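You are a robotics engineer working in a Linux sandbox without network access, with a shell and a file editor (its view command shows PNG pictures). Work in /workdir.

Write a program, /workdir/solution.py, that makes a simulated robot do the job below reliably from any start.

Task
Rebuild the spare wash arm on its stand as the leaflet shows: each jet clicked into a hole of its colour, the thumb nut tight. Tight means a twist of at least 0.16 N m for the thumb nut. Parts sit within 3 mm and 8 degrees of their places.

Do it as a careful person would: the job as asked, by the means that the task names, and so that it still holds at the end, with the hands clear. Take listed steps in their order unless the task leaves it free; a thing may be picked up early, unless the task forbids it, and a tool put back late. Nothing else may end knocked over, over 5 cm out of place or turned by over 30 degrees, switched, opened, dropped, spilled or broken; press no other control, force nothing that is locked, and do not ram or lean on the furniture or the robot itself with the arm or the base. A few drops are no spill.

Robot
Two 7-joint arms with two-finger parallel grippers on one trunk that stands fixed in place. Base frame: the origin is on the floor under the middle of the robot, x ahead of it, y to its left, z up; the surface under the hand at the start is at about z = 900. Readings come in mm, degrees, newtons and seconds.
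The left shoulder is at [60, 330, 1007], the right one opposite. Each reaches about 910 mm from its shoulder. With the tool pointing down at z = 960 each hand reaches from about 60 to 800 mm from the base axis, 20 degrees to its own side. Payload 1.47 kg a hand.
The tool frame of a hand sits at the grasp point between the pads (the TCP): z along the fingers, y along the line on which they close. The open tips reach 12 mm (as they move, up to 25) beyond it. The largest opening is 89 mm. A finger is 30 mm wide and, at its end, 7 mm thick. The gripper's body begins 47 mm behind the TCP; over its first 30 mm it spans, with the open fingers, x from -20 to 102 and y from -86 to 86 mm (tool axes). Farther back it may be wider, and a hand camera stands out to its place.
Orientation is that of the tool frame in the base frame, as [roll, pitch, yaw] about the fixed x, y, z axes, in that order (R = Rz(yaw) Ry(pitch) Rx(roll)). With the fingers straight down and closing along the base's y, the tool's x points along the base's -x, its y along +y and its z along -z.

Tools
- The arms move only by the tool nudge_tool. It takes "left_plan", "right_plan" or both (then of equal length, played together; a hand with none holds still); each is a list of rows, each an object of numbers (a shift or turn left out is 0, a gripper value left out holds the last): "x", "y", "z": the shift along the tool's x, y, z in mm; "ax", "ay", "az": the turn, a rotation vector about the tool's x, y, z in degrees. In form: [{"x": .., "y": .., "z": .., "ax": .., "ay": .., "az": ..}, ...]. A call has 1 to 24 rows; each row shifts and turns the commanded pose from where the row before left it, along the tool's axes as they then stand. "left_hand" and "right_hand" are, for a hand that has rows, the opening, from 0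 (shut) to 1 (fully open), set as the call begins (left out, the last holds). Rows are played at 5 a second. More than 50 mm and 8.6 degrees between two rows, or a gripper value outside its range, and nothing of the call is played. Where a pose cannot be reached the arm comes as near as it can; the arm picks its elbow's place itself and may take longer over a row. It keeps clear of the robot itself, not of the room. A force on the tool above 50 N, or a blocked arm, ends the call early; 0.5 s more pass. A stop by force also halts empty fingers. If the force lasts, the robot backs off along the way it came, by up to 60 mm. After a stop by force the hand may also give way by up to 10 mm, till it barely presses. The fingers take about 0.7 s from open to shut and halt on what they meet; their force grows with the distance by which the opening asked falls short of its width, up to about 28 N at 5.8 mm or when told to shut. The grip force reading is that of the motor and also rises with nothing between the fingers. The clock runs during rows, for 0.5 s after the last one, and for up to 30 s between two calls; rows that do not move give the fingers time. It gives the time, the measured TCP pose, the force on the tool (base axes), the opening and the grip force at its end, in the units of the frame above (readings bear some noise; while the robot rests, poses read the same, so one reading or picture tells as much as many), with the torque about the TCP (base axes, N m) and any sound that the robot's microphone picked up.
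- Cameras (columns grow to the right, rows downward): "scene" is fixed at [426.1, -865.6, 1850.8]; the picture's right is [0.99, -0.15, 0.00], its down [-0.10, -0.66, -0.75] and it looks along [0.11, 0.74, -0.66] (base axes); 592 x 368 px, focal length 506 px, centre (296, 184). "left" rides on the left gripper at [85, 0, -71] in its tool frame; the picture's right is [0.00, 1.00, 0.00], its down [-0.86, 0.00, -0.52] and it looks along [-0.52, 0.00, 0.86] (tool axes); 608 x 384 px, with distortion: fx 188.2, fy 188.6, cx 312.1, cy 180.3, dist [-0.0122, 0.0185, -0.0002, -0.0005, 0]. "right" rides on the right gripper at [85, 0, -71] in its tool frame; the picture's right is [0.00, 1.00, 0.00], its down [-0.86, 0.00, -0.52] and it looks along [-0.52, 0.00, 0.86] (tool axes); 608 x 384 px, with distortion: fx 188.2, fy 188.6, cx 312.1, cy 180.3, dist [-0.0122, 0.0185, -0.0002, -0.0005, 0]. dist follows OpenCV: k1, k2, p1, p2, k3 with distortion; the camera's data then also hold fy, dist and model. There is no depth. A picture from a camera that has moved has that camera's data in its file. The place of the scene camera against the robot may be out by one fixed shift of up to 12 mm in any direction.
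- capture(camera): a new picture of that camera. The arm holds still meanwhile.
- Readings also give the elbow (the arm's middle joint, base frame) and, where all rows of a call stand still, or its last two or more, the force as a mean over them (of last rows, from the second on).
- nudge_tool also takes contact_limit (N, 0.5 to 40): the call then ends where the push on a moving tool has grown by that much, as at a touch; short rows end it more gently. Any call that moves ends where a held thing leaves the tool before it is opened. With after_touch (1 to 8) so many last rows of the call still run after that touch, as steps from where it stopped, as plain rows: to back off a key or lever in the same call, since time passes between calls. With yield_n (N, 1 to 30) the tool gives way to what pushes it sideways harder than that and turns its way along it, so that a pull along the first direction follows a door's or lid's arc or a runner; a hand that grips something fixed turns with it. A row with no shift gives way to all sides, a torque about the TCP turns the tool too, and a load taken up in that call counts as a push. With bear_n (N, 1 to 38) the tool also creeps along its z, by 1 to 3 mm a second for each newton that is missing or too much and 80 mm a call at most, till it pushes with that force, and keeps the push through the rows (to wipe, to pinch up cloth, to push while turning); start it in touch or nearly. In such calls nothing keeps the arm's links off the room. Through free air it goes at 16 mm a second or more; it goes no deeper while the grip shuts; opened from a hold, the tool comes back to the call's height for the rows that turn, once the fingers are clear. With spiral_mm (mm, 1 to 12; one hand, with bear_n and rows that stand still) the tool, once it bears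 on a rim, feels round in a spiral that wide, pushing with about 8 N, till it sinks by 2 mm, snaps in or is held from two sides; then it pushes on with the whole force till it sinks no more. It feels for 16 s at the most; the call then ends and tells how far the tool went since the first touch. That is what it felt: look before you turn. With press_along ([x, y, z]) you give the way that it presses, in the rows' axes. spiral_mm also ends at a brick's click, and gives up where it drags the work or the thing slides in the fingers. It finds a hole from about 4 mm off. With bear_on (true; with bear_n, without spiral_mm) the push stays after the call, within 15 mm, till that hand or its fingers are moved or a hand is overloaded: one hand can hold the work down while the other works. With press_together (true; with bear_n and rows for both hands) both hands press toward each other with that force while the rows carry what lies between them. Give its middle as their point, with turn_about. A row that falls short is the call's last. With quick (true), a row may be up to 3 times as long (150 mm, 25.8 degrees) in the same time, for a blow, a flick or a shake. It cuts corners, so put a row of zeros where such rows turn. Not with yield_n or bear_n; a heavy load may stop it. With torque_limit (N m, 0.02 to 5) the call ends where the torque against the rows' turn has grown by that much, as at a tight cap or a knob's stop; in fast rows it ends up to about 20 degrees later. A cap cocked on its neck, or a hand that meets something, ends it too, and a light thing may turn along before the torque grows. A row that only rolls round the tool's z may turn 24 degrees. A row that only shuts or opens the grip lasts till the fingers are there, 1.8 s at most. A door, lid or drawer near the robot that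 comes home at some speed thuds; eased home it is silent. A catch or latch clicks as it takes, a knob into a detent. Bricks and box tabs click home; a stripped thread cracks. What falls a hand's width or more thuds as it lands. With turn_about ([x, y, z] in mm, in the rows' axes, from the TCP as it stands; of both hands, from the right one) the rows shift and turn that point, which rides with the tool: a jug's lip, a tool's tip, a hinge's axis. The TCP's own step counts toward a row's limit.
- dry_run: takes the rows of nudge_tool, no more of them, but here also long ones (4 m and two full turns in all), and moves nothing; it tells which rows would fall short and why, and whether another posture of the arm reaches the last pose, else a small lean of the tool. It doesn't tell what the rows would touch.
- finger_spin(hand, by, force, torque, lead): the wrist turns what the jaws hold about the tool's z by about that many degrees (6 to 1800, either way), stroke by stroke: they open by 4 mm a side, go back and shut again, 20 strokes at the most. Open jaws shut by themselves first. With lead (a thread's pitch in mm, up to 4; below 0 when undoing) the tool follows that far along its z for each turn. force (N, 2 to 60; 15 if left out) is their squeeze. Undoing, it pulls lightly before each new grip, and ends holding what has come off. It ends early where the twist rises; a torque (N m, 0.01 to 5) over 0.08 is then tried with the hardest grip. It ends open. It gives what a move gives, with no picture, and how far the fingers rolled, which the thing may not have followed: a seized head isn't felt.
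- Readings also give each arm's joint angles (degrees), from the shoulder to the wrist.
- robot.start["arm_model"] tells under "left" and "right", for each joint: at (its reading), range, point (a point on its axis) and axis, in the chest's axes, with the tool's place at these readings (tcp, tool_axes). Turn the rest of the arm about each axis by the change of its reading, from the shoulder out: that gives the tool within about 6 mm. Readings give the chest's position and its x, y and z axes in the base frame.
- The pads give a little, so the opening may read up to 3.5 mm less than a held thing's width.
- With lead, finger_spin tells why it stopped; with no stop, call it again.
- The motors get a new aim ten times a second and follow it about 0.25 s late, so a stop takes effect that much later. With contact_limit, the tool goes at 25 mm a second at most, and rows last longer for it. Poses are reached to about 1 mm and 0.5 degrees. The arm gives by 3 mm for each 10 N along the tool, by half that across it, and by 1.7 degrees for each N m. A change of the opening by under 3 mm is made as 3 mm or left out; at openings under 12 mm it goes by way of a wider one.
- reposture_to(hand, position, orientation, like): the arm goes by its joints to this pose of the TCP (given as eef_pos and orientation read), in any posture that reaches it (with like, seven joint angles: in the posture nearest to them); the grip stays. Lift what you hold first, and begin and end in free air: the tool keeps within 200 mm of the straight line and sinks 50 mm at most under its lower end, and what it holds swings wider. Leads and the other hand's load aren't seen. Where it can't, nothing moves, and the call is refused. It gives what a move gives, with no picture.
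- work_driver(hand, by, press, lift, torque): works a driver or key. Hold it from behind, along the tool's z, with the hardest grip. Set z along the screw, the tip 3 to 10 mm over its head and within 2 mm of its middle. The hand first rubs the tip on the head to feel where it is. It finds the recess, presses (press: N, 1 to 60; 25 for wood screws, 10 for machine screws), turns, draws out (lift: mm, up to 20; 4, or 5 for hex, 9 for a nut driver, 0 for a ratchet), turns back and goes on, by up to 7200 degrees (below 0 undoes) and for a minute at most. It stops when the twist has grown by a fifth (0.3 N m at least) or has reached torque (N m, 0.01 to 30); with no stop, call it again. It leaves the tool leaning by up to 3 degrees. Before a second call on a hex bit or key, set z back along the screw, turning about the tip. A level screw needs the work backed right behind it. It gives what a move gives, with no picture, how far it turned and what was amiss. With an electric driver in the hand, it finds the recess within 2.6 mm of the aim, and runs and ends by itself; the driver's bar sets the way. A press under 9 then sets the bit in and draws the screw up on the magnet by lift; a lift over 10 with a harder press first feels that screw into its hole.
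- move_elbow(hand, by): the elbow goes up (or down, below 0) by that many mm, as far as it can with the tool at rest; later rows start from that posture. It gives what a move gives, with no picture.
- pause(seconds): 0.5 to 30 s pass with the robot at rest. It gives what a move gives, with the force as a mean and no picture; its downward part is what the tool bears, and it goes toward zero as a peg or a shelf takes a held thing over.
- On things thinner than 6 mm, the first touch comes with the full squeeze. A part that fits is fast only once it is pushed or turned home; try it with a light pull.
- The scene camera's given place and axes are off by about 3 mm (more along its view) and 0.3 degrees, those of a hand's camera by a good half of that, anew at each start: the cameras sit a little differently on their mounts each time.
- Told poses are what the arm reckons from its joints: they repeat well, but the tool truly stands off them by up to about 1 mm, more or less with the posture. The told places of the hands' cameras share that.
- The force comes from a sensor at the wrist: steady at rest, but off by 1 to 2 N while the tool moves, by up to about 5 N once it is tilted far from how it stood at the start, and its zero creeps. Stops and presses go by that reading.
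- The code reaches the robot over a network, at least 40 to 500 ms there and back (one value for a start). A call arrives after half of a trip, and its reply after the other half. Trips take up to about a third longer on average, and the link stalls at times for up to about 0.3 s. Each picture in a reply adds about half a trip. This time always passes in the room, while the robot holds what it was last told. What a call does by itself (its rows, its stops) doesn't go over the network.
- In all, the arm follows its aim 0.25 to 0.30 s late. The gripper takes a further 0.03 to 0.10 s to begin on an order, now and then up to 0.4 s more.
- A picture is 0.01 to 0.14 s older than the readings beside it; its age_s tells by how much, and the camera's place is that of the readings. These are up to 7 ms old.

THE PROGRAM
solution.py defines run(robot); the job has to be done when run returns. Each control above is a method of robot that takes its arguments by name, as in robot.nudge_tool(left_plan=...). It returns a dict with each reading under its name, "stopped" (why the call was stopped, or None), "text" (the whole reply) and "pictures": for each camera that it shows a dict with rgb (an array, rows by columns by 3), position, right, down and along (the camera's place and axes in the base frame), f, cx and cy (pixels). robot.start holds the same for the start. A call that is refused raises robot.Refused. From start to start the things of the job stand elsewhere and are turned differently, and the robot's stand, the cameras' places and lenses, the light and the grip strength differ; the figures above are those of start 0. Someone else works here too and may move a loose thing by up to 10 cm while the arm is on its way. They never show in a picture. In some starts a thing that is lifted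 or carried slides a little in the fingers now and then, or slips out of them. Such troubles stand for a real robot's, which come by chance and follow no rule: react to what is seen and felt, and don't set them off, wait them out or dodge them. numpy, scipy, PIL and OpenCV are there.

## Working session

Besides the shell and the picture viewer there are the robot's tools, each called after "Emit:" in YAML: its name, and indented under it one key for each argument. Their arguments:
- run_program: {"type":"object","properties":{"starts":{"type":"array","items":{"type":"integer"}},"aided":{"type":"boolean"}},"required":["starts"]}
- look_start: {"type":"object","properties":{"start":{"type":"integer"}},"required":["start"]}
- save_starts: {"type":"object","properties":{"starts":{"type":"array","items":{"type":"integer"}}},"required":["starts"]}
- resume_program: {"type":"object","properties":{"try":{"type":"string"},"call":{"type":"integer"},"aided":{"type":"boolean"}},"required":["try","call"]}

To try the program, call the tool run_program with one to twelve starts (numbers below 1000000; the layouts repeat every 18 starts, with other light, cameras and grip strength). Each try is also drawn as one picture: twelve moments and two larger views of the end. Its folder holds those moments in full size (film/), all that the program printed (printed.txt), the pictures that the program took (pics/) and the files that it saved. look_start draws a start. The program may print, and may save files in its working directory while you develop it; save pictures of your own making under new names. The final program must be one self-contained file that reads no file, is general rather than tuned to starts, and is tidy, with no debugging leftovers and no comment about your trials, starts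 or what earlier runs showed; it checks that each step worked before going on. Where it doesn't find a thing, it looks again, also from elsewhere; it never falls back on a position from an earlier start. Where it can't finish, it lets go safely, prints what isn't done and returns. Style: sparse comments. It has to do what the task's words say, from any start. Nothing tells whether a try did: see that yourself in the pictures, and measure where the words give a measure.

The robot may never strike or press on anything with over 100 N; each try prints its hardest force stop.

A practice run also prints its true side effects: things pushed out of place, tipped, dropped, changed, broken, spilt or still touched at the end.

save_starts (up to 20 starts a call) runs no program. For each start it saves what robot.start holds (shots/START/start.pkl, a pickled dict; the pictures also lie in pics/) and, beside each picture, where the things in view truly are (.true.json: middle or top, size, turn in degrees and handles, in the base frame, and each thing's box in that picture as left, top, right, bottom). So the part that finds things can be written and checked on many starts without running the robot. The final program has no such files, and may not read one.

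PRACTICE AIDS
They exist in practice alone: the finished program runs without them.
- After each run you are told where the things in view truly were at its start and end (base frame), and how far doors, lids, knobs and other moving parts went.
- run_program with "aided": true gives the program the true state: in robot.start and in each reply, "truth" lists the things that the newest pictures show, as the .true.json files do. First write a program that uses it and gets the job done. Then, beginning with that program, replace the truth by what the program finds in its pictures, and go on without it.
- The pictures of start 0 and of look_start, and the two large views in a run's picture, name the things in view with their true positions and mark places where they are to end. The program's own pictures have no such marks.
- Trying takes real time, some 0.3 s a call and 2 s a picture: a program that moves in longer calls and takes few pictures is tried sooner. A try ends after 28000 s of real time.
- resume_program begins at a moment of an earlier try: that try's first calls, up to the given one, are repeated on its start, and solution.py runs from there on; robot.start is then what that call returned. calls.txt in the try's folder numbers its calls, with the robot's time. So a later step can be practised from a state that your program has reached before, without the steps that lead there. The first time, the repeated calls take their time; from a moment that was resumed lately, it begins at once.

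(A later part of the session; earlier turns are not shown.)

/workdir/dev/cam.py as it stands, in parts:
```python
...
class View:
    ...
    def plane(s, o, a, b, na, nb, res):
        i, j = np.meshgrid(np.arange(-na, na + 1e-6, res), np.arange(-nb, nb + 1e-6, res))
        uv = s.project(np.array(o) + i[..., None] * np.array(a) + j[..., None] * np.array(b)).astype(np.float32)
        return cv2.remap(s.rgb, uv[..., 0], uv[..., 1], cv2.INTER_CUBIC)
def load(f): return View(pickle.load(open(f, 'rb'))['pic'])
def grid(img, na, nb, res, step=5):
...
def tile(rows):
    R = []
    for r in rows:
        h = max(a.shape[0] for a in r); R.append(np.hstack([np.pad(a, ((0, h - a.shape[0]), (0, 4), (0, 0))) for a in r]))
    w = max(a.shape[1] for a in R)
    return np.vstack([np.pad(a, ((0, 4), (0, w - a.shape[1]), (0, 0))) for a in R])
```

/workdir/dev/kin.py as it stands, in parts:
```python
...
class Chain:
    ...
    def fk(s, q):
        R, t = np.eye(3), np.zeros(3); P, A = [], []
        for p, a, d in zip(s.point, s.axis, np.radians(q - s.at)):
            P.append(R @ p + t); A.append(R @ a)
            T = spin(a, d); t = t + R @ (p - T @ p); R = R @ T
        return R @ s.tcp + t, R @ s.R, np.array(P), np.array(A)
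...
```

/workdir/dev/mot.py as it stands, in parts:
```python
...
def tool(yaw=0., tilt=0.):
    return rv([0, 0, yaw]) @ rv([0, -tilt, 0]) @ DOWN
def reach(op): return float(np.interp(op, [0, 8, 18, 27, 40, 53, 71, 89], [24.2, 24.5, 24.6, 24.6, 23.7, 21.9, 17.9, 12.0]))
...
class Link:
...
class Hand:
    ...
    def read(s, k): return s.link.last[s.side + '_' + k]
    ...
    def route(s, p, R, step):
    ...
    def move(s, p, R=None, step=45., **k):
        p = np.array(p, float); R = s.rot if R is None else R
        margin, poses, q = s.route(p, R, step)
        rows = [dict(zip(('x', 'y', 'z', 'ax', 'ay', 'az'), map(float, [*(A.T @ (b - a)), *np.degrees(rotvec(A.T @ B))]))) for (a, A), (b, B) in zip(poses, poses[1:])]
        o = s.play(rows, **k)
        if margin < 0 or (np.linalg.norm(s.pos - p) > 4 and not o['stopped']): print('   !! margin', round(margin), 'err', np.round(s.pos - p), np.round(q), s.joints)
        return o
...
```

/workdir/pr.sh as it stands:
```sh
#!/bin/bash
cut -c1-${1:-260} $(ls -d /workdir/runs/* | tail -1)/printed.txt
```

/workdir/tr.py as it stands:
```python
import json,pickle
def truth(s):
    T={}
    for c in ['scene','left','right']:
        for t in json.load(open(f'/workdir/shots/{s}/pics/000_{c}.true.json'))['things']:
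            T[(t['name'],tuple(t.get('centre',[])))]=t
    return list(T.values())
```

View /workdir/v/a.png

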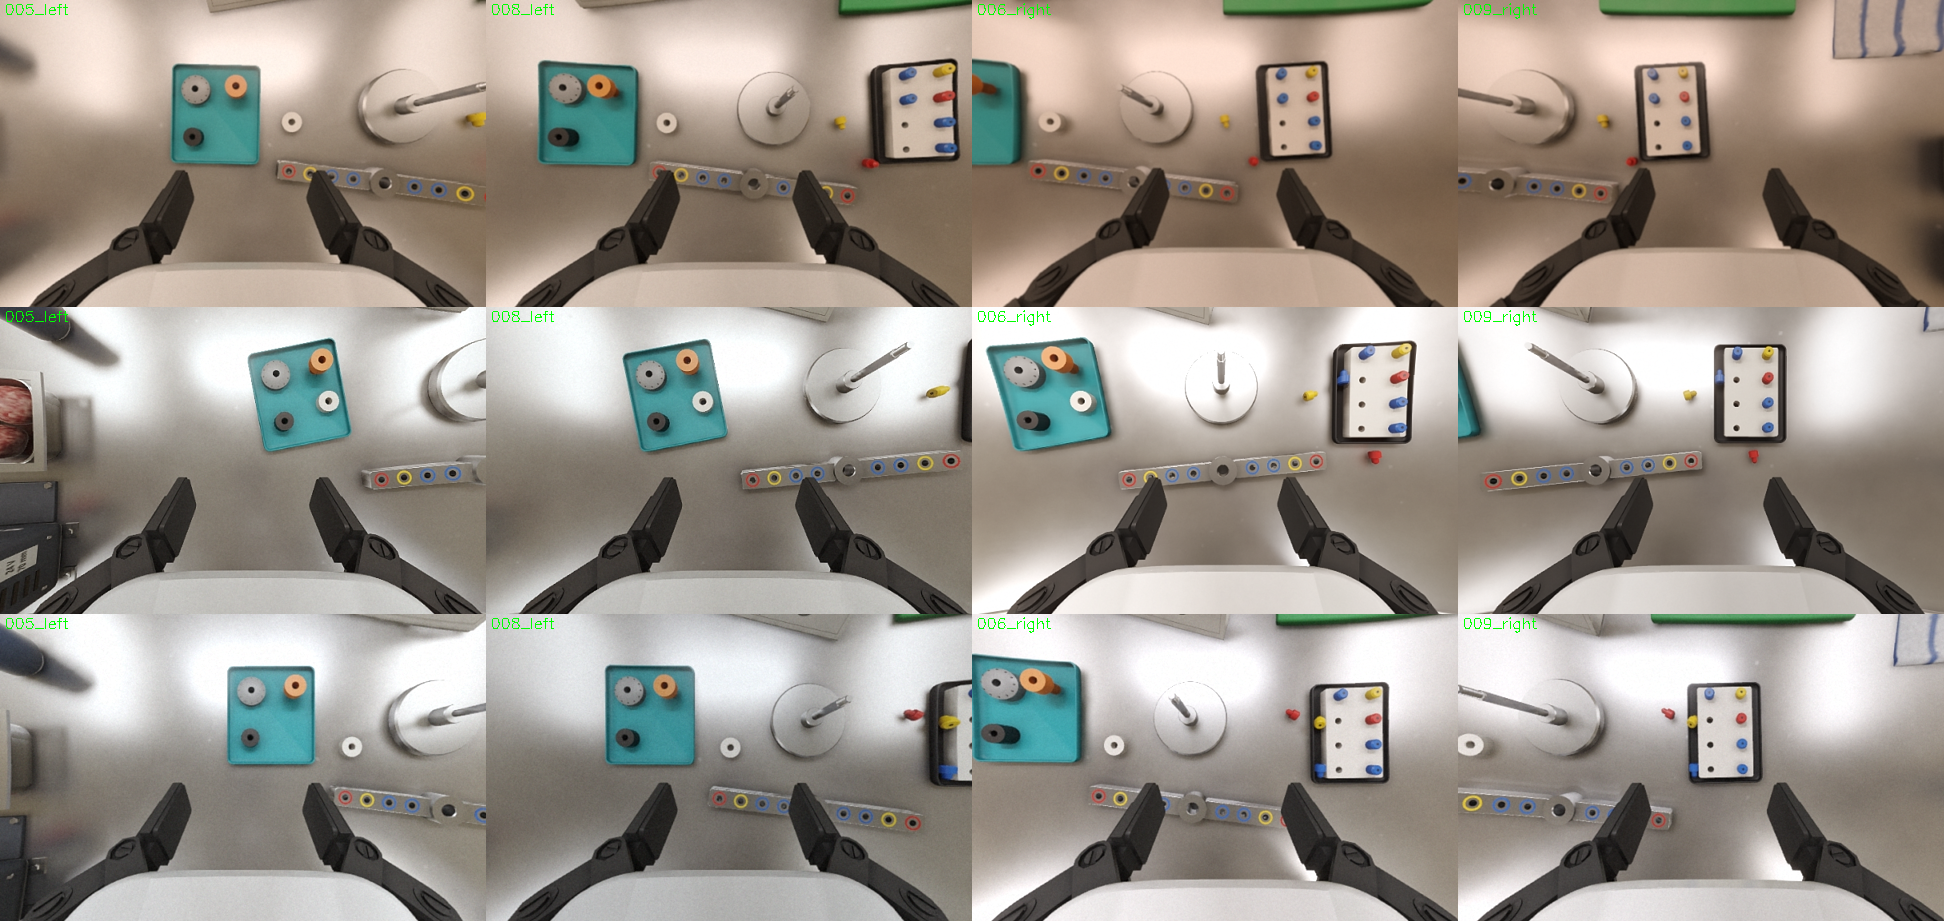

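View /workdir/v/b.png

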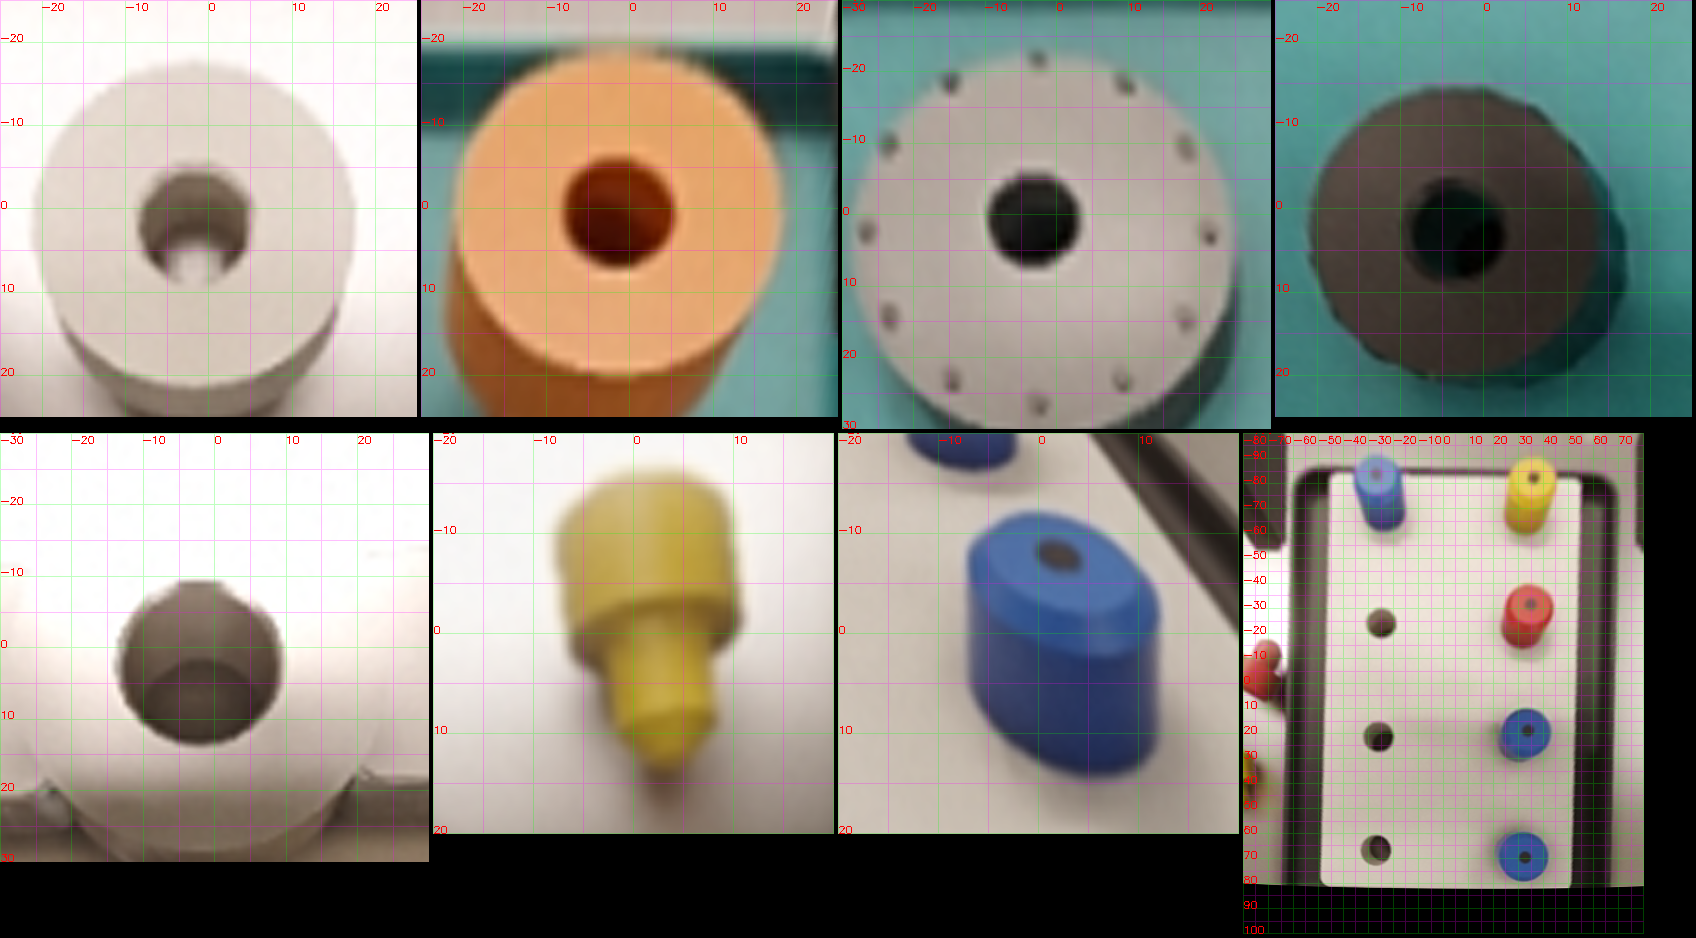

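```bash
cd /workdir; cat > pm.py <<'E'
import sys,cv2,numpy as np,pickle
# usage: pm.py out scale cols crop|- pkl...
out,sc,cols,crop=sys.argv[1],float(sys.argv[2]),int(sys.argv[3]),sys.argv[4]
I=[]
for f in sys.argv[5:]:
    a=pickle.load(open(f,'rb'))['pic']['rgb'][...,::-1] if f.endswith('pkl') else cv2.imread(f)
    if crop!='-':
        x0,y0,x1,y1=map(int,crop.split(',')); a=a[y0:y1,x0:x1]
    a=cv2.resize(np.ascontiguousarray(a),None,fx=sc,fy=sc,interpolation=cv2.INTER_CUBIC)
    cv2.putText(a,'/'.join(f.split('/')[-2:])[4:-4],(4,14),0,.45,(0,255,0),1)
    I.append(a)
h=max(a.shape[0] for a in I);w=max(a.shape[1] for a in I)
W=np.zeros((h*((len(I)+cols-1)//cols),w*cols,3),np.uint8)
for i,a in enumerate(I): W[h*(i//cols):h*(i//cols)+a.shape[0],w*(i%cols):w*(i%cols)+a.shape[1]]=a
cv2.imwrite(out,W)
E
L=""; for s in 7 11 16; do for n in sL0 sL1 sR0 sR1; do L="$L runs/010_start$s/$n.pkl"; done; done; python3 pm.py v/a.png 0.8 4 - $L
L=""; for s in 3 7; do for n in lc0 lc1 lc2 st0 st1 ring j0 j1; do L="$L runs/010_start$s/$n.pkl"; done; done; python3 pm.py v/b.png 0.8 4 - $L
```

```text
(no output)
```

View /workdir/v/a.png

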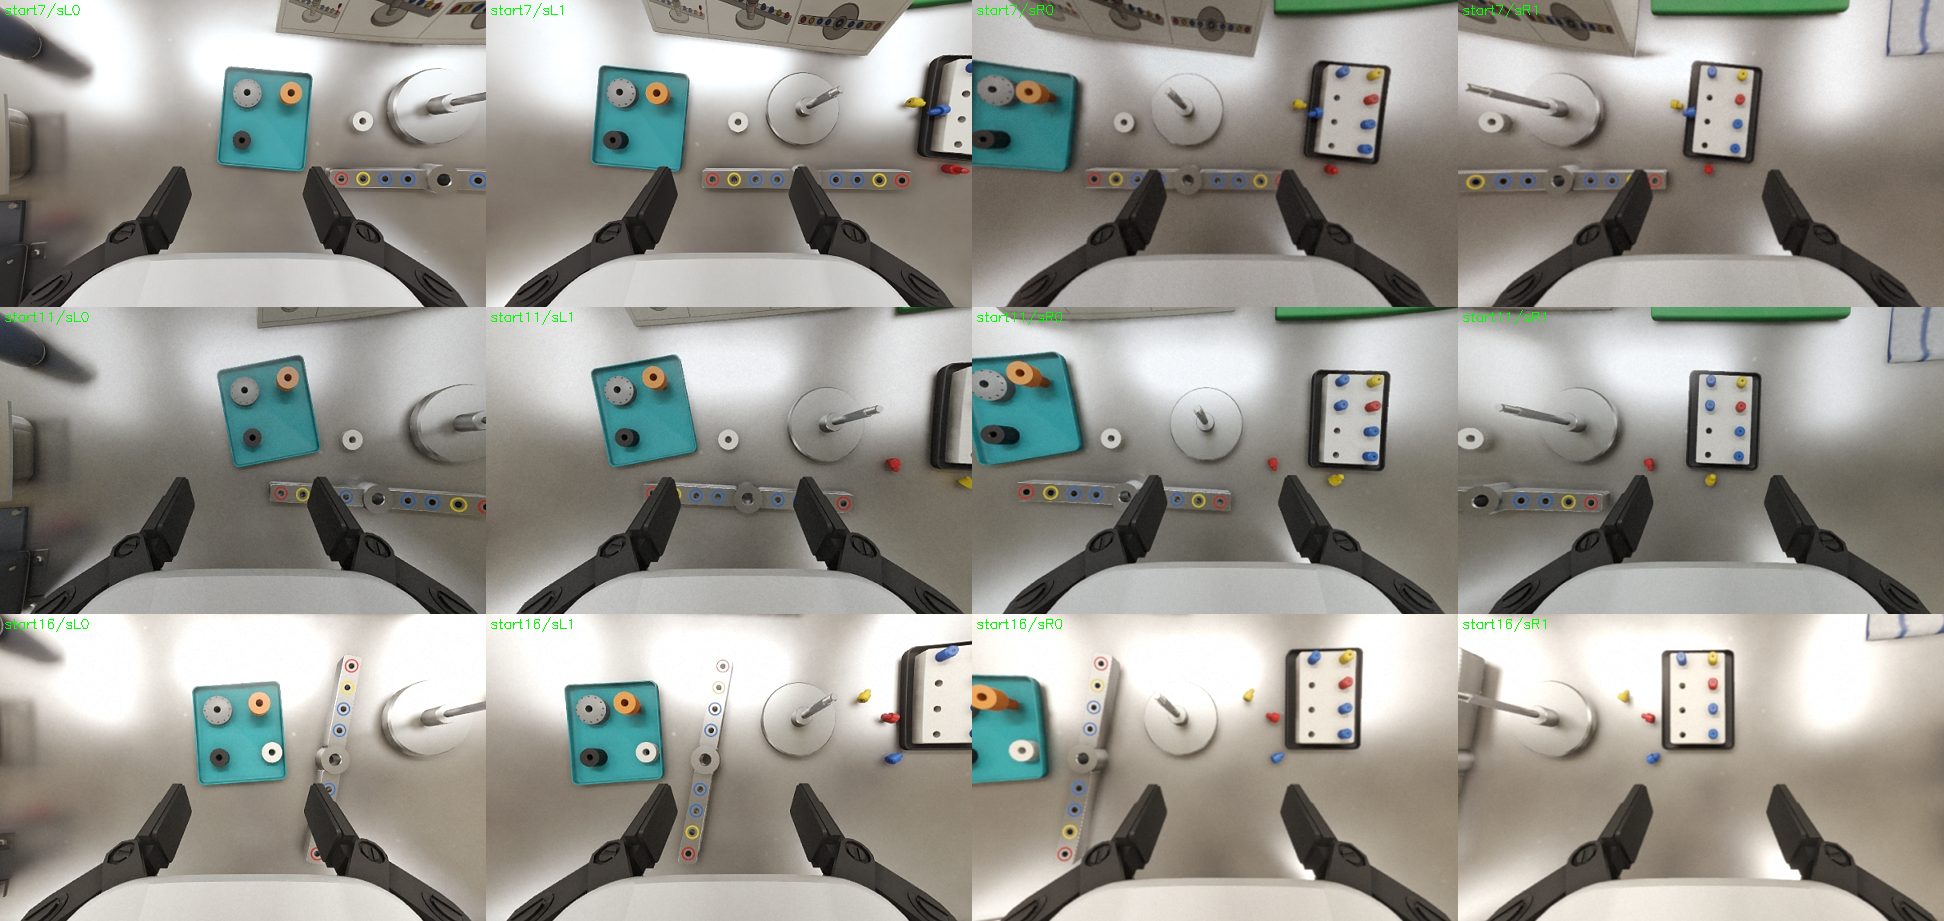

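View /workdir/v/b.png

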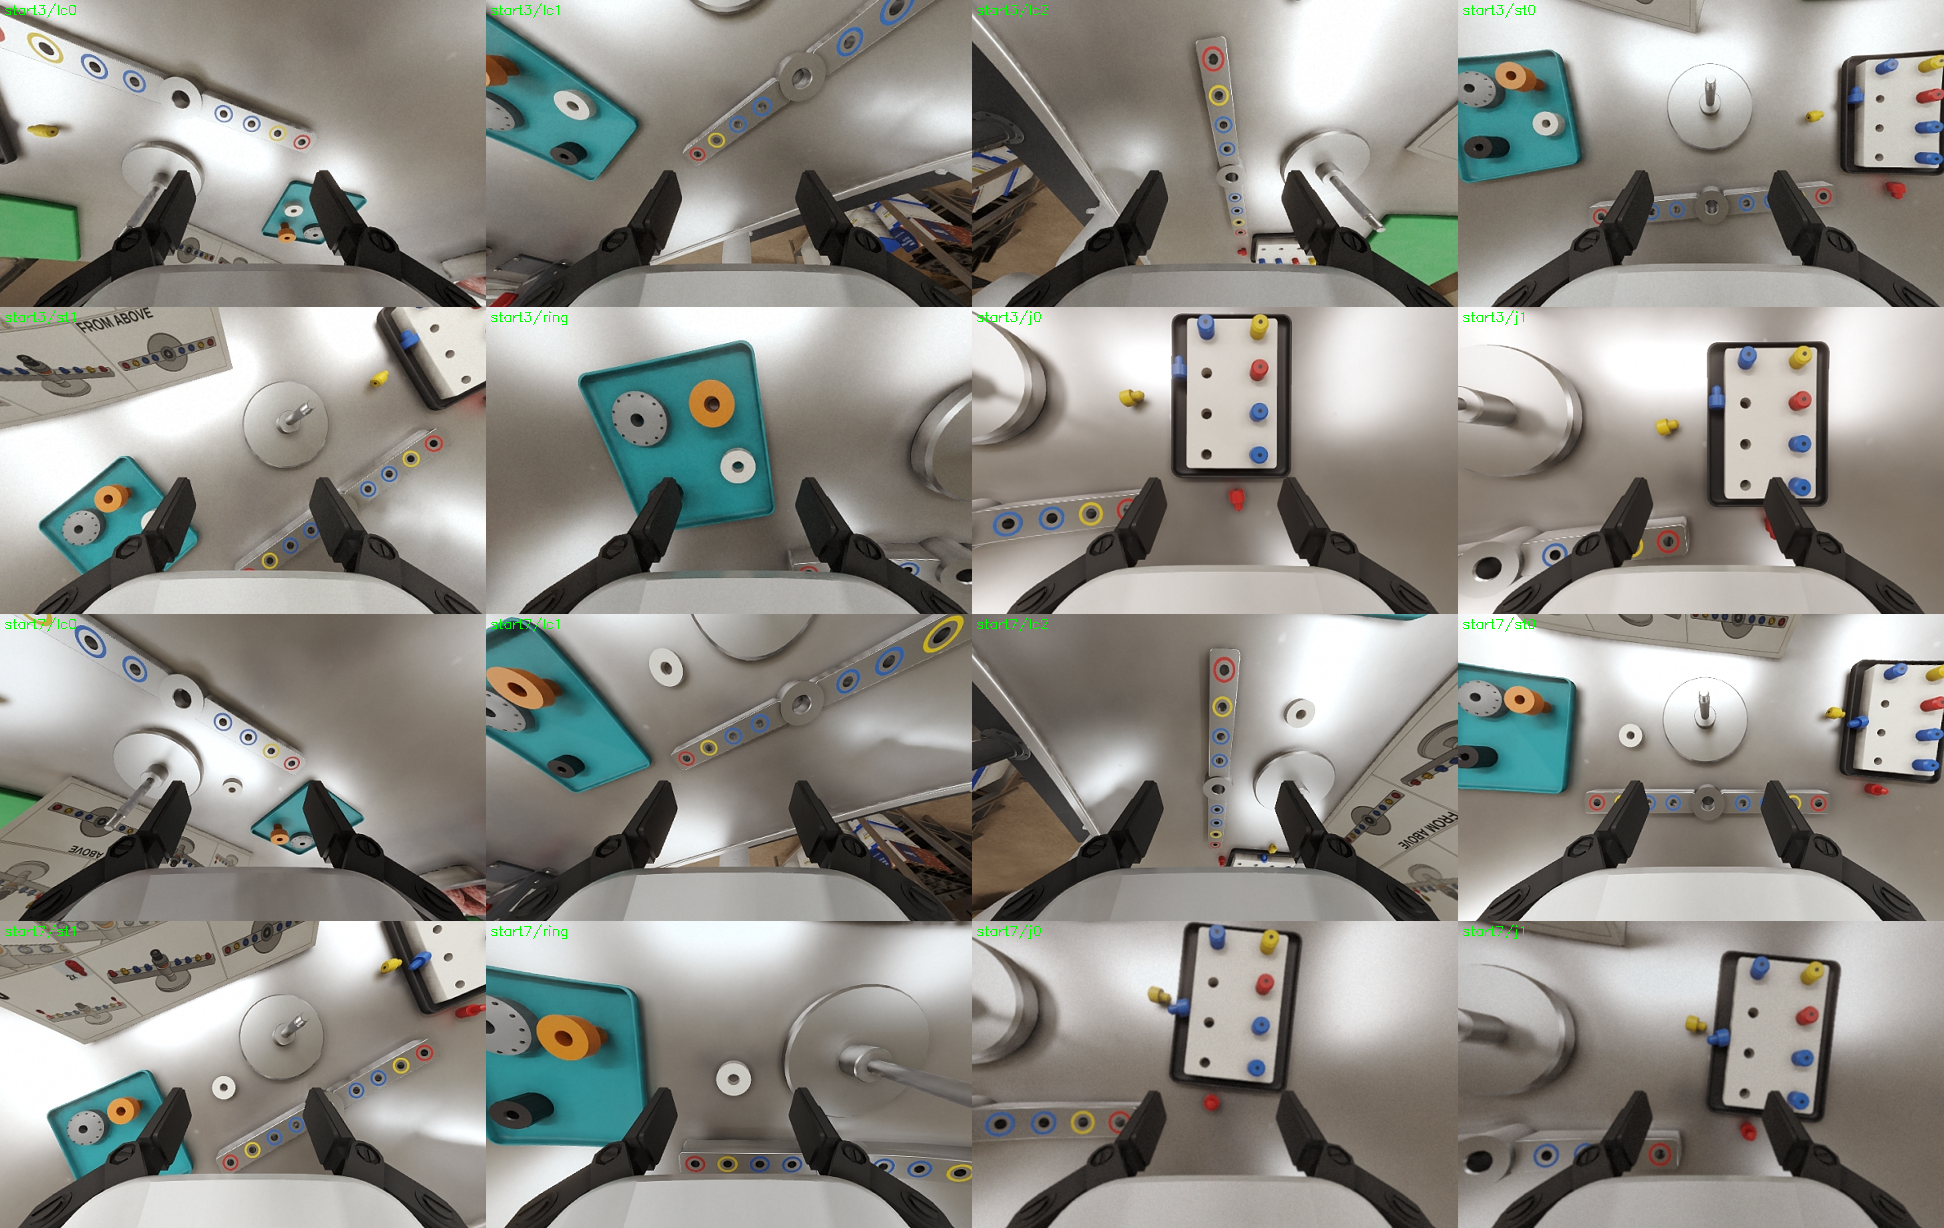

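```bash
cd /workdir; cat > /tmp/a.py <<'E'
import sys; sys.path.insert(0,'/workdir')
from tr import truth
import numpy as np
for s in range(18):
    T=truth(s); g=lambda n:[t for t in T if t['name']==n]
    tr=g('jet tray'); st=g('spindle stand'); a=g('spare wash arm'); lf=[t for t in T if 'leaflet' in t['name']]
    c=np.array(tr[0]['centre'][:2]); y=np.radians(tr[0]['yaw']); R=np.array([[np.cos(y),np.sin(y)],[-np.sin(y),np.cos(y)]])
    o=f"{s}: tray{c.astype(int)}{int(tr[0]['yaw'])} st{np.array(st[0]['centre'][:2]).astype(int)} "
    if lf: o+=f"lf{np.array(lf[0]['centre']).astype(int)}{int(lf[0]['yaw'])} "
    for j in g('spray jet'):
        if j['tilt']>5:
            p=R@(np.array(j['centre'][:2])-c)
            o+=f"|{p.round().astype(int)} z{int(j['centre'][2])} t{j['tilt']} y{int(j['yaw'])} "
    print(o)
print([t for t in truth(0) if 'leaflet' in t['name']], sorted({t['name'] for s in range(18) for t in truth(s)}))
E
python3 /tmp/a.py; wc -l dev/e*.py; cat dev/e7.py | head -70
```

```text
0: tray[ 631 -218]-91 st[640 106] |[-128  -48] z909 t90 y-143 |[-93 -40] z909 t90 y97 |[-82  10] z909 t90 y-28 
1: tray[ 583 -170]-87 st[589  97] |[-136  -13] z909 t90 y-165 |[-84 -93] z912 t180 y32 
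   26 dev/e1.py
   16 dev/e2.py
   36 dev/e3.py
   41 dev/e4.py
   10 dev/e5.py
   40 dev/e6.py
   41 dev/e7.py
   26 dev/e8.py
   43 dev/e9.py
  279 total
def run(robot):
    k = Link(robot); h = Hand(k, 'left'); r = Hand(k, 'right')
    S = np.array([640, 106.5])
    h.move([*S, 1075], tool(330), width=46)
    h.exact([*S, 1011 + 24.2])
    for i in range(4):
        h.play([{}] * 2, width=0)
        o = h.play([dict(az=23, z=1.5 * 23 / 360)] * 14, torque_limit=.1)
        print('stroke', i, h.pos, o['left_orientation'], o['left_ft_torque'], o['left_contact_force'], h.joints[6], o['t'])
        if o['stopped']: break
        h.play([{}] * 3 + [dict(az=-23)] * 14, width=44)
    h.snap('spun'); h.show('nut', 'stand', 'arm')
    for i in range(6):
        o = h.play([dict(az=3)] * 2 + [{}] * 2)
        print('twist', o['left_orientation'], o['left_ft_torque'], o['left_contact_force'])
        if abs(o['left_ft_torque'][2]) > .22: break
    h.snap('spun2'); h.show('nut', 'stand', 'arm')
    h.grip(48); h.move([*h.pos[:2], 1075])
    h.move([350, 330, 1150], tool(90))
    print('calls', k.n)
    R = tool(-90)
    for c, d in [((562, -245), 55), ((652, -247), 175)]:
        r.move([*c, 1030], R, width=30)
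        r.exact([*c, 965], R); r.move([*c, 946.5], R, step=5, contact_limit=4)
        r.grip(0); off = r.pos[2] - 908
        r.move([*c, 1030], R); print(r.read('opening'), r.weigh())
        r.snap('jetheld%d' % d)
        a = [t for t in k.last['truth'] if 'spare' in t['name']][0]
        u = np.array([np.cos(np.radians(a['yaw'])), np.sin(np.radians(a['yaw']))])
        p = np.array(a['centre'][:2]) + d * u
        r.move([*p, 1030], R); r.exact([*p, 980 + off], R); r.snap('jetover%d' % d)
        r.move([*p, 955 + off], R, step=3, contact_limit=3)
        print('foot', r.pos[2] - off, k.n)
        for f in (4, 8, 12, 16, 22, 28, 35):
            o = r.play([{}] * 5, bear_n=f)
            print(f, np.round(r.pos - [*p, off], 1), o['right_mean force'], o['right_orientation'], o['t'])
            r.snap('jetpress%d_%d' % (d, f)); r.show('stand', 'spare'); r.show('spray', near=[*p, 980])
            if 'click' in o['text'] or r.pos[2] - off < 957: break
        o = r.play([{}] * 5, bear_n=1); print('unload', r.pos, o['right_mean force'])
        r.grip(30); z = r.pos[2]; r.play([dict(z=-30)]); print('rise', r.pos[2] - z)
        r.snap('jetdone%d' % d); r.show('stand', 'spare'); r.show('spray', near=[*p, 980])Traceback (most recent call last):
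  File "/tmp/a.py", line 7, in <module>
    c=np.array(tr[0]['centre'][:2]); y=np.radians(tr[0]['yaw']); R=np.array([[np.cos(y),np.sin(y)],[-np.sin(y),np.cos(y)]])
               ~~^^^
IndexError: list index out of range
```

```bash
cd /workdir; cat > /tmp/b.py <<'E'
import sys; sys.path.insert(0,'/workdir/dev')
from cam import *
rows=[]
for s in (3,5,7,11):
    r=[]
    d=pickle.load(open(f'runs/010_start{s}/j1.pkl','rb'))
    T=d['read']['truth']; tr=[t for t in T if t['name']=='jet tray'][0]
    J=[t for t in T if t['name']=='spray jet' and t['tilt']>5 and t['centre'][2]>913]
    print(s,[(t['centre'],t['tilt'],t['yaw'],t['foot_top_z']) for t in J])
    for t in J[:2]:
      for n in ('j0','j1','j2'):
        v=load(f'runs/010_start{s}/{n}.pkl')
        r.append(grid(v.plane(t['centre'],[0,-1,0],[-1,0,0],35,35,.25),35,35,.25,10))
    if r: rows.append(r)
cv2.imwrite('v/a.png',tile(rows))
E
python3 /tmp/b.py
```

```text
3 [([660.0, -261.0, 916.0], 93, -96.0, [903.0, 928.0])]
5 [([494.0, -212.0, 915.0], 85, -103.0, [903.0, 927.0]), ([587.0, -210.0, 915.0], 51, 94.0, [897.0, 933.0])]
7 [([579.0, -205.0, 917.0], 93, -73.0, [907.0, 927.0])]
11 [([467.0, -247.0, 914.0], 134, 173.0, [897.0, 930.0])]
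```

View /workdir/v/a.png

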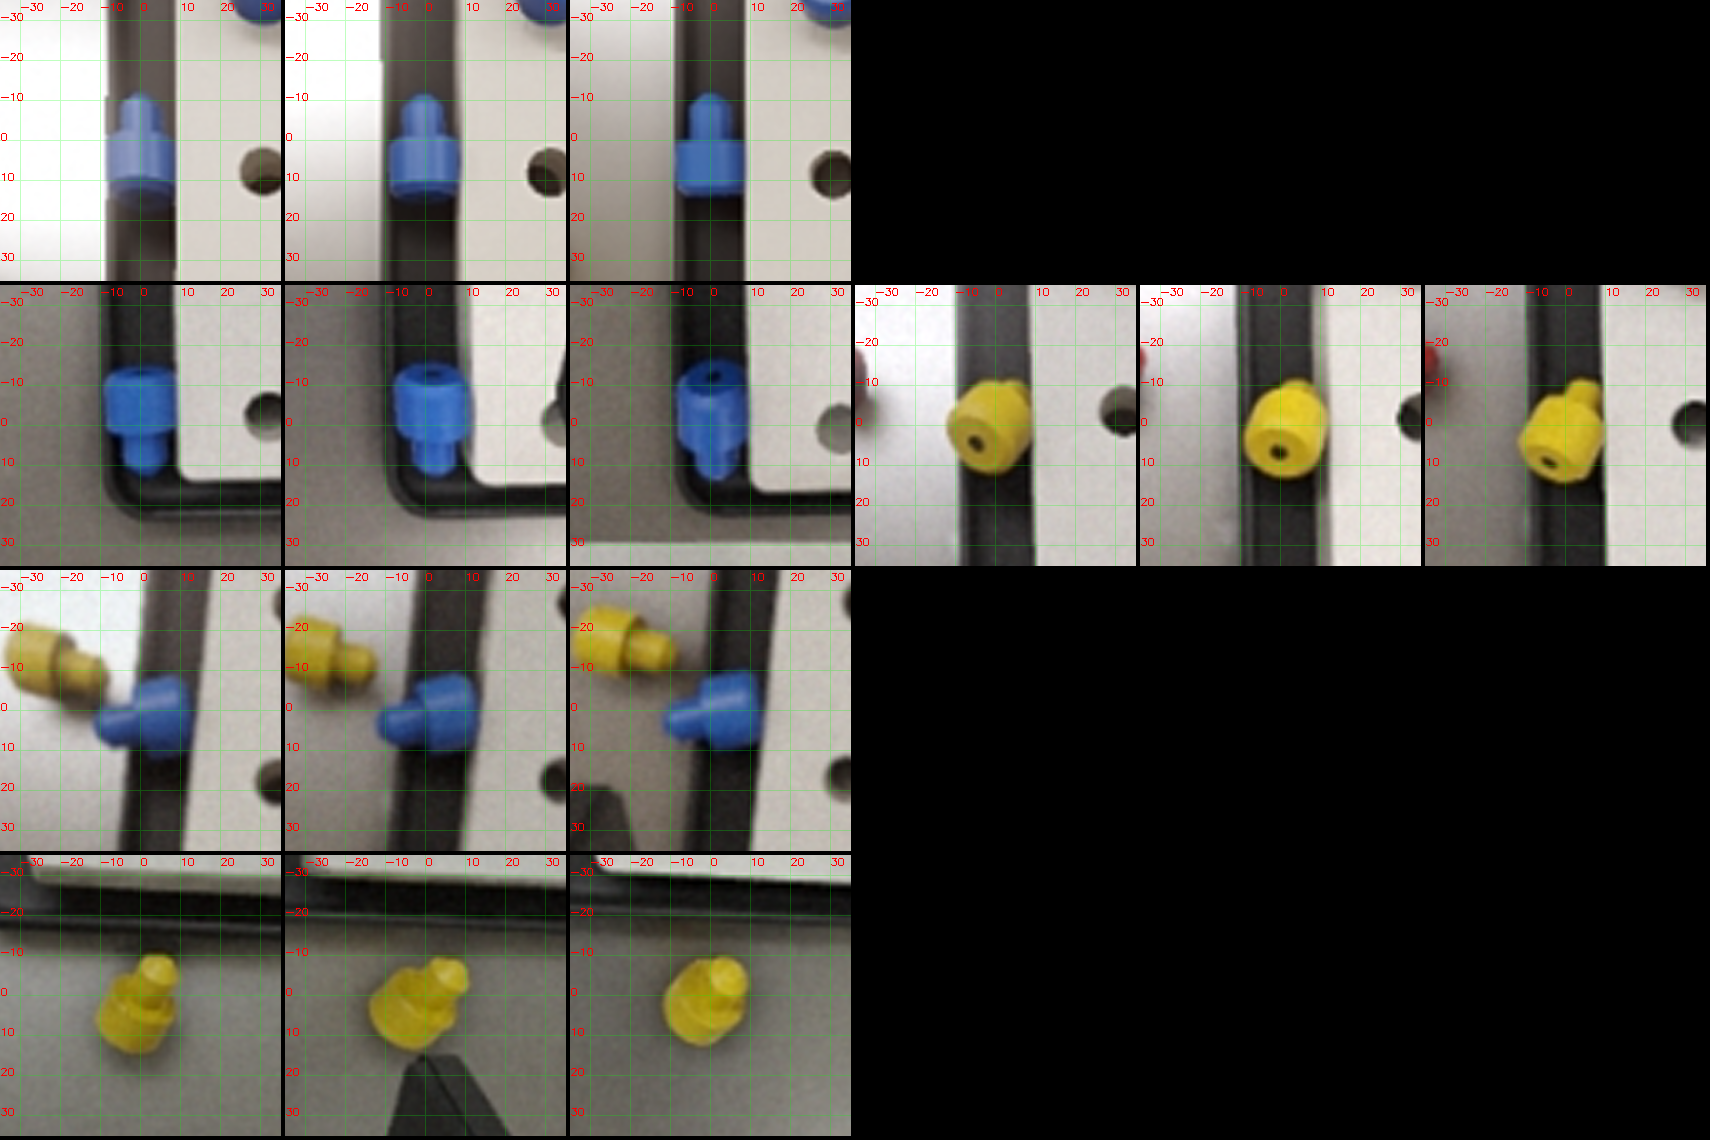

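```bash
cd /workdir/dev; cat > e10.py <<'E'
def run(robot):
    k = Link(robot); h = Hand(k, 'left'); r = Hand(k, 'right')
    def rep(tag, q=None):
        P = r.chain.fk(r.joints)[2]
        print(tag, r.pos.round(), 'q', r.joints.round().astype(int), 'sim', None if q is None else q.round().astype(int), 'elb', P[3].round(), 'wr', P[4].round())
    def go(p, R, tag):
        q = r.route(np.array(p, float), R, 45)[2]; r.move(p, R); rep(tag, q)
    h.move([330, 450, 1180], tool(90))
    go([400, -250, 1120], tool(60), 'a'); go([400, -250, 1100], tool(190), 'b')
    for t, w in ((0, 0), (10, 0), (20, 0), (35, 0), (50, 0), (-20, 0), (0, 18), (20, 28)):
        R = tool(190, -t); r.move([400, -200, 945], R, width=w)
        r.move([400, -200, 915], step=4, contact_limit=2); R = r.rot
        tt = np.arccos(-R[2, 2]); print('touch', t, w, r.read('opening'), round(r.pos[2] - 900, 2), 'box', round(reach(w) * np.cos(tt) + 15 * np.sin(tt), 2))
        r.move(r.pos + [0, 0, 15])
    go([420, -150, 1100], tool(190), 'c')
    for p, y in (([610, -60, 1060], 190), ([640, 100, 1080], 200), ([600, 270, 1060], 210), ([600, 270, 1060], 180), ([640, -60, 1060], 180), ([640, -70, 990], 180), ([640, -70, 990], 215)):
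        go(p, tool(y, -75), 'h%d' % y)
    go([600, -100, 1080], tool(210, -45), 'd'); go([620, 280, 1080], tool(225, -45), 'e'); go([620, 280, 1000], tool(225, -45), 'e'); go([620, 280, 1080], tool(225, -45), 'e')
    go([450, -150, 1100], tool(200, 0), 'f')
    for y in (130, 50, 130, 200, 270, 350): go([480, -200, 1000], tool(y, 15), 'g%d' % y)
    print(k.last['t'])
E
cat kin.py mot.py e10.py > ../solution.py
```

```text
(no output)
```

Emit:
run_program:
  starts: [0]
  aided: true

```text
start 0: the program ran to its end; ended at 89 s after 47 calls; force stops 0; side effects: none; picture: runs/011_start0/film.png
truly, at the start (base frame, mm): spindle stand middle [640.0, 106.0, 959.0], turned -87.0 degrees; bearing ring middle [589.0, 250.0, 906.0], turned 27.0 degrees; spare wash arm middle [495.0, 82.0, 913.0], turned -87.0 degrees; hub bush middle [675.0, 350.0, 920.0], turned -90.0 degrees; rinse rose middle [675.0, 428.0, 911.0], turned -90.0 degrees; thumb nut middle [585.0, 430.0, 913.0], turned -90.0 degrees; spray jet middle [607.0, -246.0, 920.0], turned -91.0 degrees; spray jet middle [585.0, -89.0, 909.0], turned -143.0 degrees; spray jet middle [593.0, -124.0, 909.0], turned 97.0 degrees; spray jet middle [652.0, -247.0, 920.0], turned -91.0 degrees; spray jet middle [699.0, -192.0, 920.0], turned -91.0 degrees; spray jet middle [562.0, -245.0, 920.0], turned -91.0 degrees; spray jet middle [697.0, -248.0, 920.0], turned -91.0 degrees; spray jet middle [642.0, -136.0, 909.0], turned -28.0 degrees; jet tray middle [631.0, -218.0, 910.0], turned -91.0 degrees
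truly, at the end (base frame, mm): spindle stand middle [640.0, 106.0, 959.0], turned -87.0 degrees; bearing ring middle [589.0, 250.0, 906.0], turned 27.0 degrees; spare wash arm middle [495.0, 82.0, 913.0], turned -87.0 degrees; hub bush middle [675.0, 350.0, 920.0], turned -90.0 degrees; rinse rose middle [675.0, 428.0, 911.0], turned -90.0 degrees; thumb nut middle [585.0, 430.0, 913.0], turned -90.0 degrees; spray jet middle [607.0, -246.0, 920.0], turned -91.0 degrees; spray jet middle [585.0, -89.0, 909.0], turned -143.0 degrees; spray jet middle [593.0, -124.0, 909.0], turned 97.0 degrees; spray jet middle [652.0, -247.0, 920.0], turned -91.0 degrees; spray jet middle [699.0, -192.0, 920.0], turned -91.0 degrees; spray jet middle [562.0, -245.0, 920.0], turned -91.0 degrees; spray jet middle [697.0, -248.0, 920.0], turned -91.0 degrees; spray jet middle [642.0, -136.0, 909.0], turned -28.0 degrees; jet tray middle [631.0, -218.0, 910.0], turned -91.0 degrees; hub parts tray middle [630.0, 390.0, 911.0], turned -90.0 degrees
  126] sim [  37   19    0   97 -120   19  126] elb [ 174. -239. 1266.] wr [ 447.  -34. 1186.]
h210 [ 599.  271. 1060.] q [  45   37    5   75 -109   21  113] sim [  46   37    3   74 -109   20  113] elb [ 210. -171. 1208.] wr [ 434.   94. 1152.]
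h180 [ 600.  269. 1061.] q [ 57  49   6  58 -87  59 100] sim [ 57  50   6  57 -86  60 100] elb [ 195. -113. 1160.] wr [ 365.  193. 1137.]
h180 [ 639.  -59. 1060.] q [  37    6   -7  117 -116   32  129] sim [  38    6   -8  117 -116   33  129] elb [ 129. -285. 1293.] wr [ 413. -119. 1170.]
h180 [639. -70. 990.] q [  37   12   -6  121 -126   38  142] sim [  37   12   -7  120 -126   37  143] elb [ 151. -269. 1284.] wr [ 416. -115. 1112.]
   !! margin -32 err [ 1.  0. -0.] [  21.   10.    1.  120. -207.   28.  201.] [ -56.2   74.5   87.8  119.9 -152.6   27.4   81.1]
h215 [641. -70. 990.] q [ -56   74   88  120 -153   27   81] sim [  21   10    1  120 -207   28  201] elb [ 261. -536. 1083.] wr [ 486. -269. 1043.]
d [ 599. -100. 1080.] q [-67  46 104 119 -71  40  38] sim [-69  41 103 120 -66  36  36] elb [ 184. -495. 1222.] wr [ 434. -249. 1211.]
e [ 618.  280. 1080.] q [ 23  62  68  46 -73  54  25] sim [ 23  62  68  46 -73  54  25] elb [ 286. -180. 1130.] wr [ 484.   99. 1206.]
e [ 621.  279. 1001.] q [ 18  65  66  57 -79  45  34] sim [ 18  64  65  57 -78  45  33] elb [ 307. -202. 1113.] wr [ 494.   95. 1130.]
e [ 620.  280. 1079.] q [ 24  62  68  45 -73  54  25] sim [ 23  62  70  46 -74  54  25] elb [ 286. -179. 1128.] wr [ 485.  100. 1205.]
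f [ 451. -150. 1100.] q [-61  43 117 103 -38  98  37] sim [-63  40 116 102 -36  96  35] elb [ 188. -467. 1238.] wr [ 408. -216. 1346.]
g130 [ 480. -200. 1001.] q [-72  39 101 112 -24  80  88] sim [-72  39 101 112 -24  80  87] elb [ 163. -481. 1242.] wr [ 461. -294. 1240.]
g50 [ 479. -200.  999.] q [-106   28  126  131  -19   54  161] sim [-106   28  126  131  -19   54  161] elb [  71. -449. 1279.] wr [ 375. -285. 1219.]
g130 [ 480. -200. 1000.] q [-72  38 101 112 -23  80  86] sim [-72  38 101 112 -23  80  87] elb [ 163. -480. 1242.] wr [ 461. -295. 1239.]
g200 [ 481. -200. 1000.] q [-52  47  97 100 -39 102  31] sim [-52  47  97 100 -39 101  31] elb [ 231. -464. 1210.] wr [ 495. -237. 1255.]
g270 [ 479. -200. 1000.] q [-51  55 108 109 -58 107 -27] sim [-51  56 108 109 -59 107 -27] elb [ 243. -479. 1189.] wr [ 445. -200. 1256.]
g350 [ 480. -200. 1000.] q [ -60   76  121  126  -75  103 -100] sim [ -60   76  121  125  -75  103 -100] elb [ 236. -549. 1105.] wr [ 390. -261. 1234.]
89.0
```

```bash
cd /workdir; ./pr.sh 200 | grep -v 'nudge_tool\]' | tr -s ' '
```

```text
a [ 400. -250. 1120.] q [ 0 -24 10 115 4 89 129] sim [ 1 -24 9 115 4 89 129] elb [ -13. -320. 1295.] wr [ 326. -262. 1367.]
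b [ 400. -250. 1100.] q [ 24 -25 -8 119 -4 86 7] sim [ 23 -25 -8 119 -3 86 7] elb [ -8. -368. 1294.] wr [ 326. -271. 1347.]
touch 0 0 0.0 24.5 box 24.28
touch 10 0 0.0 26.6 box 26.4
touch 20 0 0.0 28.2 box 27.87
touch 35 0 0.0 28.8 box 28.42
 !! margin 0 err [ 2. -0. 12.] [ -8. -36. 33. 181. -14. -20. 33.] [-23.8 -42. 31.6 175.1 -61.6 -22.6 70.3]
touch 50 0 0.0 27.3 box 27.05
touch -20 0 0.0 28.1 box 27.87
touch 0 18 18.0 25.7 box 24.71
touch 20 28 28.0 28.7 box 28.18
c [ 420. -149. 1100.] q [ 54 -16 -23 110 -6 84 22] sim [ 56 -16 -25 110 -7 85 23] elb [ 56. -371. 1302.] wr [ 354. -191. 1346.]
h190 [ 610. -61. 1059.] q [ 32 0 -4 122 -132 24 140] sim [ 30 0 -1 122 -132 24 140] elb [ 108. -304. 1299.] wr [ 400. -148. 1181.]
h200 [ 640. 100. 1079.] q [ 39 19 -2 97 -120 19 126] sim [ 37 19 0 97 -120 19 126] elb [ 174. -239. 1266.] wr [ 447. -34. 1186.]
h210 [ 599. 271. 1060.] q [ 45 37 5 75 -109 21 113] sim [ 46 37 3 74 -109 20 113] elb [ 210. -171. 1208.] wr [ 434. 94. 1152.]
h180 [ 600. 269. 1061.] q [ 57 49 6 58 -87 59 100] sim [ 57 50 6 57 -86 60 100] elb [ 195. -113. 1160.] wr [ 365. 193. 1137.]
h180 [ 639. -59. 1060.] q [ 37 6 -7 117 -116 32 129] sim [ 38 6 -8 117 -116 33 129] elb [ 129. -285. 1293.] wr [ 413. -119. 1170.]
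h180 [639. -70. 990.] q [ 37 12 -6 121 -126 38 142] sim [ 37 12 -7 120 -126 37 143] elb [ 151. -269. 1284.] wr [ 416. -115. 1112.]
 !! margin -32 err [ 1. 0. -0.] [ 21. 10. 1. 120. -207. 28. 201.] [ -56.2 74.5 87.8 119.9 -152.6 27.4 81.1]
h215 [641. -70. 990.] q [ -56 74 88 120 -153 27 81] sim [ 21 10 1 120 -207 28 201] elb [ 261. -536. 1083.] wr [ 486. -269. 1043.]
d [ 599. -100. 1080.] q [-67 46 104 119 -71 40 38] sim [-69 41 103 120 -66 36 36] elb [ 184. -495. 1222.] wr [ 434. -249. 1211.]
e [ 618. 280. 1080.] q [ 23 62 68 46 -73 54 25] sim [ 23 62 68 46 -73 54 25] elb [ 286. -180. 1130.] wr [ 484. 99. 1206.]
e [ 621. 279. 1001.] q [ 18 65 66 57 -79 45 34] sim [ 18 64 65 57 -78 45 33] elb [ 307. -202. 1113.] wr [ 494. 95. 1130.]
e [ 620. 280. 1079.] q [ 24 62 68 45 -73 54 25] sim [ 23 62 70 46 -74 54 25] elb [ 286. -179. 1128.] wr [ 485. 100. 1205.]
f [ 451. -150. 1100.] q [-61 43 117 103 -38 98 37] sim [-63 40 116 102 -36 96 35] elb [ 188. -467. 1238.] wr [ 408. -216. 1346.]
g130 [ 480. -200. 1001.] q [-72 39 101 112 -24 80 88] sim [-72 39 101 112 -24 80 87] elb [ 163. -481. 1242.] wr [ 461. -294. 1240.]
g50 [ 479. -200. 999.] q [-106 28 126 131 -19 54 161] sim [-106 28 126 131 -19 54 161] elb [ 71. -449. 1279.] wr [ 375. -285. 1219.]
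g130 [ 480. -200. 1000.] q [-72 38 101 112 -23 80 86] sim [-72 38 101 112 -23 80 87] elb [ 163. -480. 1242.] wr [ 461. -295. 1239.]
g200 [ 481. -200. 1000.] q [-52 47 97 100 -39 102 31] sim [-52 47 97 100 -39 101 31] elb [ 231. -464. 1210.] wr [ 495. -237. 1255.]
g270 [ 479. -200. 1000.] q [-51 55 108 109 -58 107 -27] sim [-51 56 108 109 -59 107 -27] elb [ 243. -479. 1189.] wr [ 445. -200. 1256.]
g350 [ 480. -200. 1000.] q [ -60 76 121 126 -75 103 -100] sim [ -60 76 121 125 -75 103 -100] elb [ 236. -549. 1105.] wr [ 390. -261. 1234.]
89.0
```

```bash
cd /workdir; cat > /tmp/b.py <<'E'
import sys; sys.path.insert(0,'/workdir/dev')
from cam import *
rows=[]
for s in (3,7):
    r=[]
    for n in ('st0','st1','sL1','ring' if s==7 else 'sR0'):
        d=pickle.load(open(f'runs/010_start{s}/{n}.pkl','rb')); t=[t for t in d['read']['truth'] if 'stand' in t['name']][0]
        v=load(f'runs/010_start{s}/{n}.pkl')
        r.append(grid(v.plane([*t['centre'][:2],912],[0,-1,0],[-1,0,0],80,80,.35),80,80,.35,10))
    rows.append(r)
cv2.imwrite('v/a.png',tile(rows))
E
python3 /tmp/b.py
```

```text
(no output)
```

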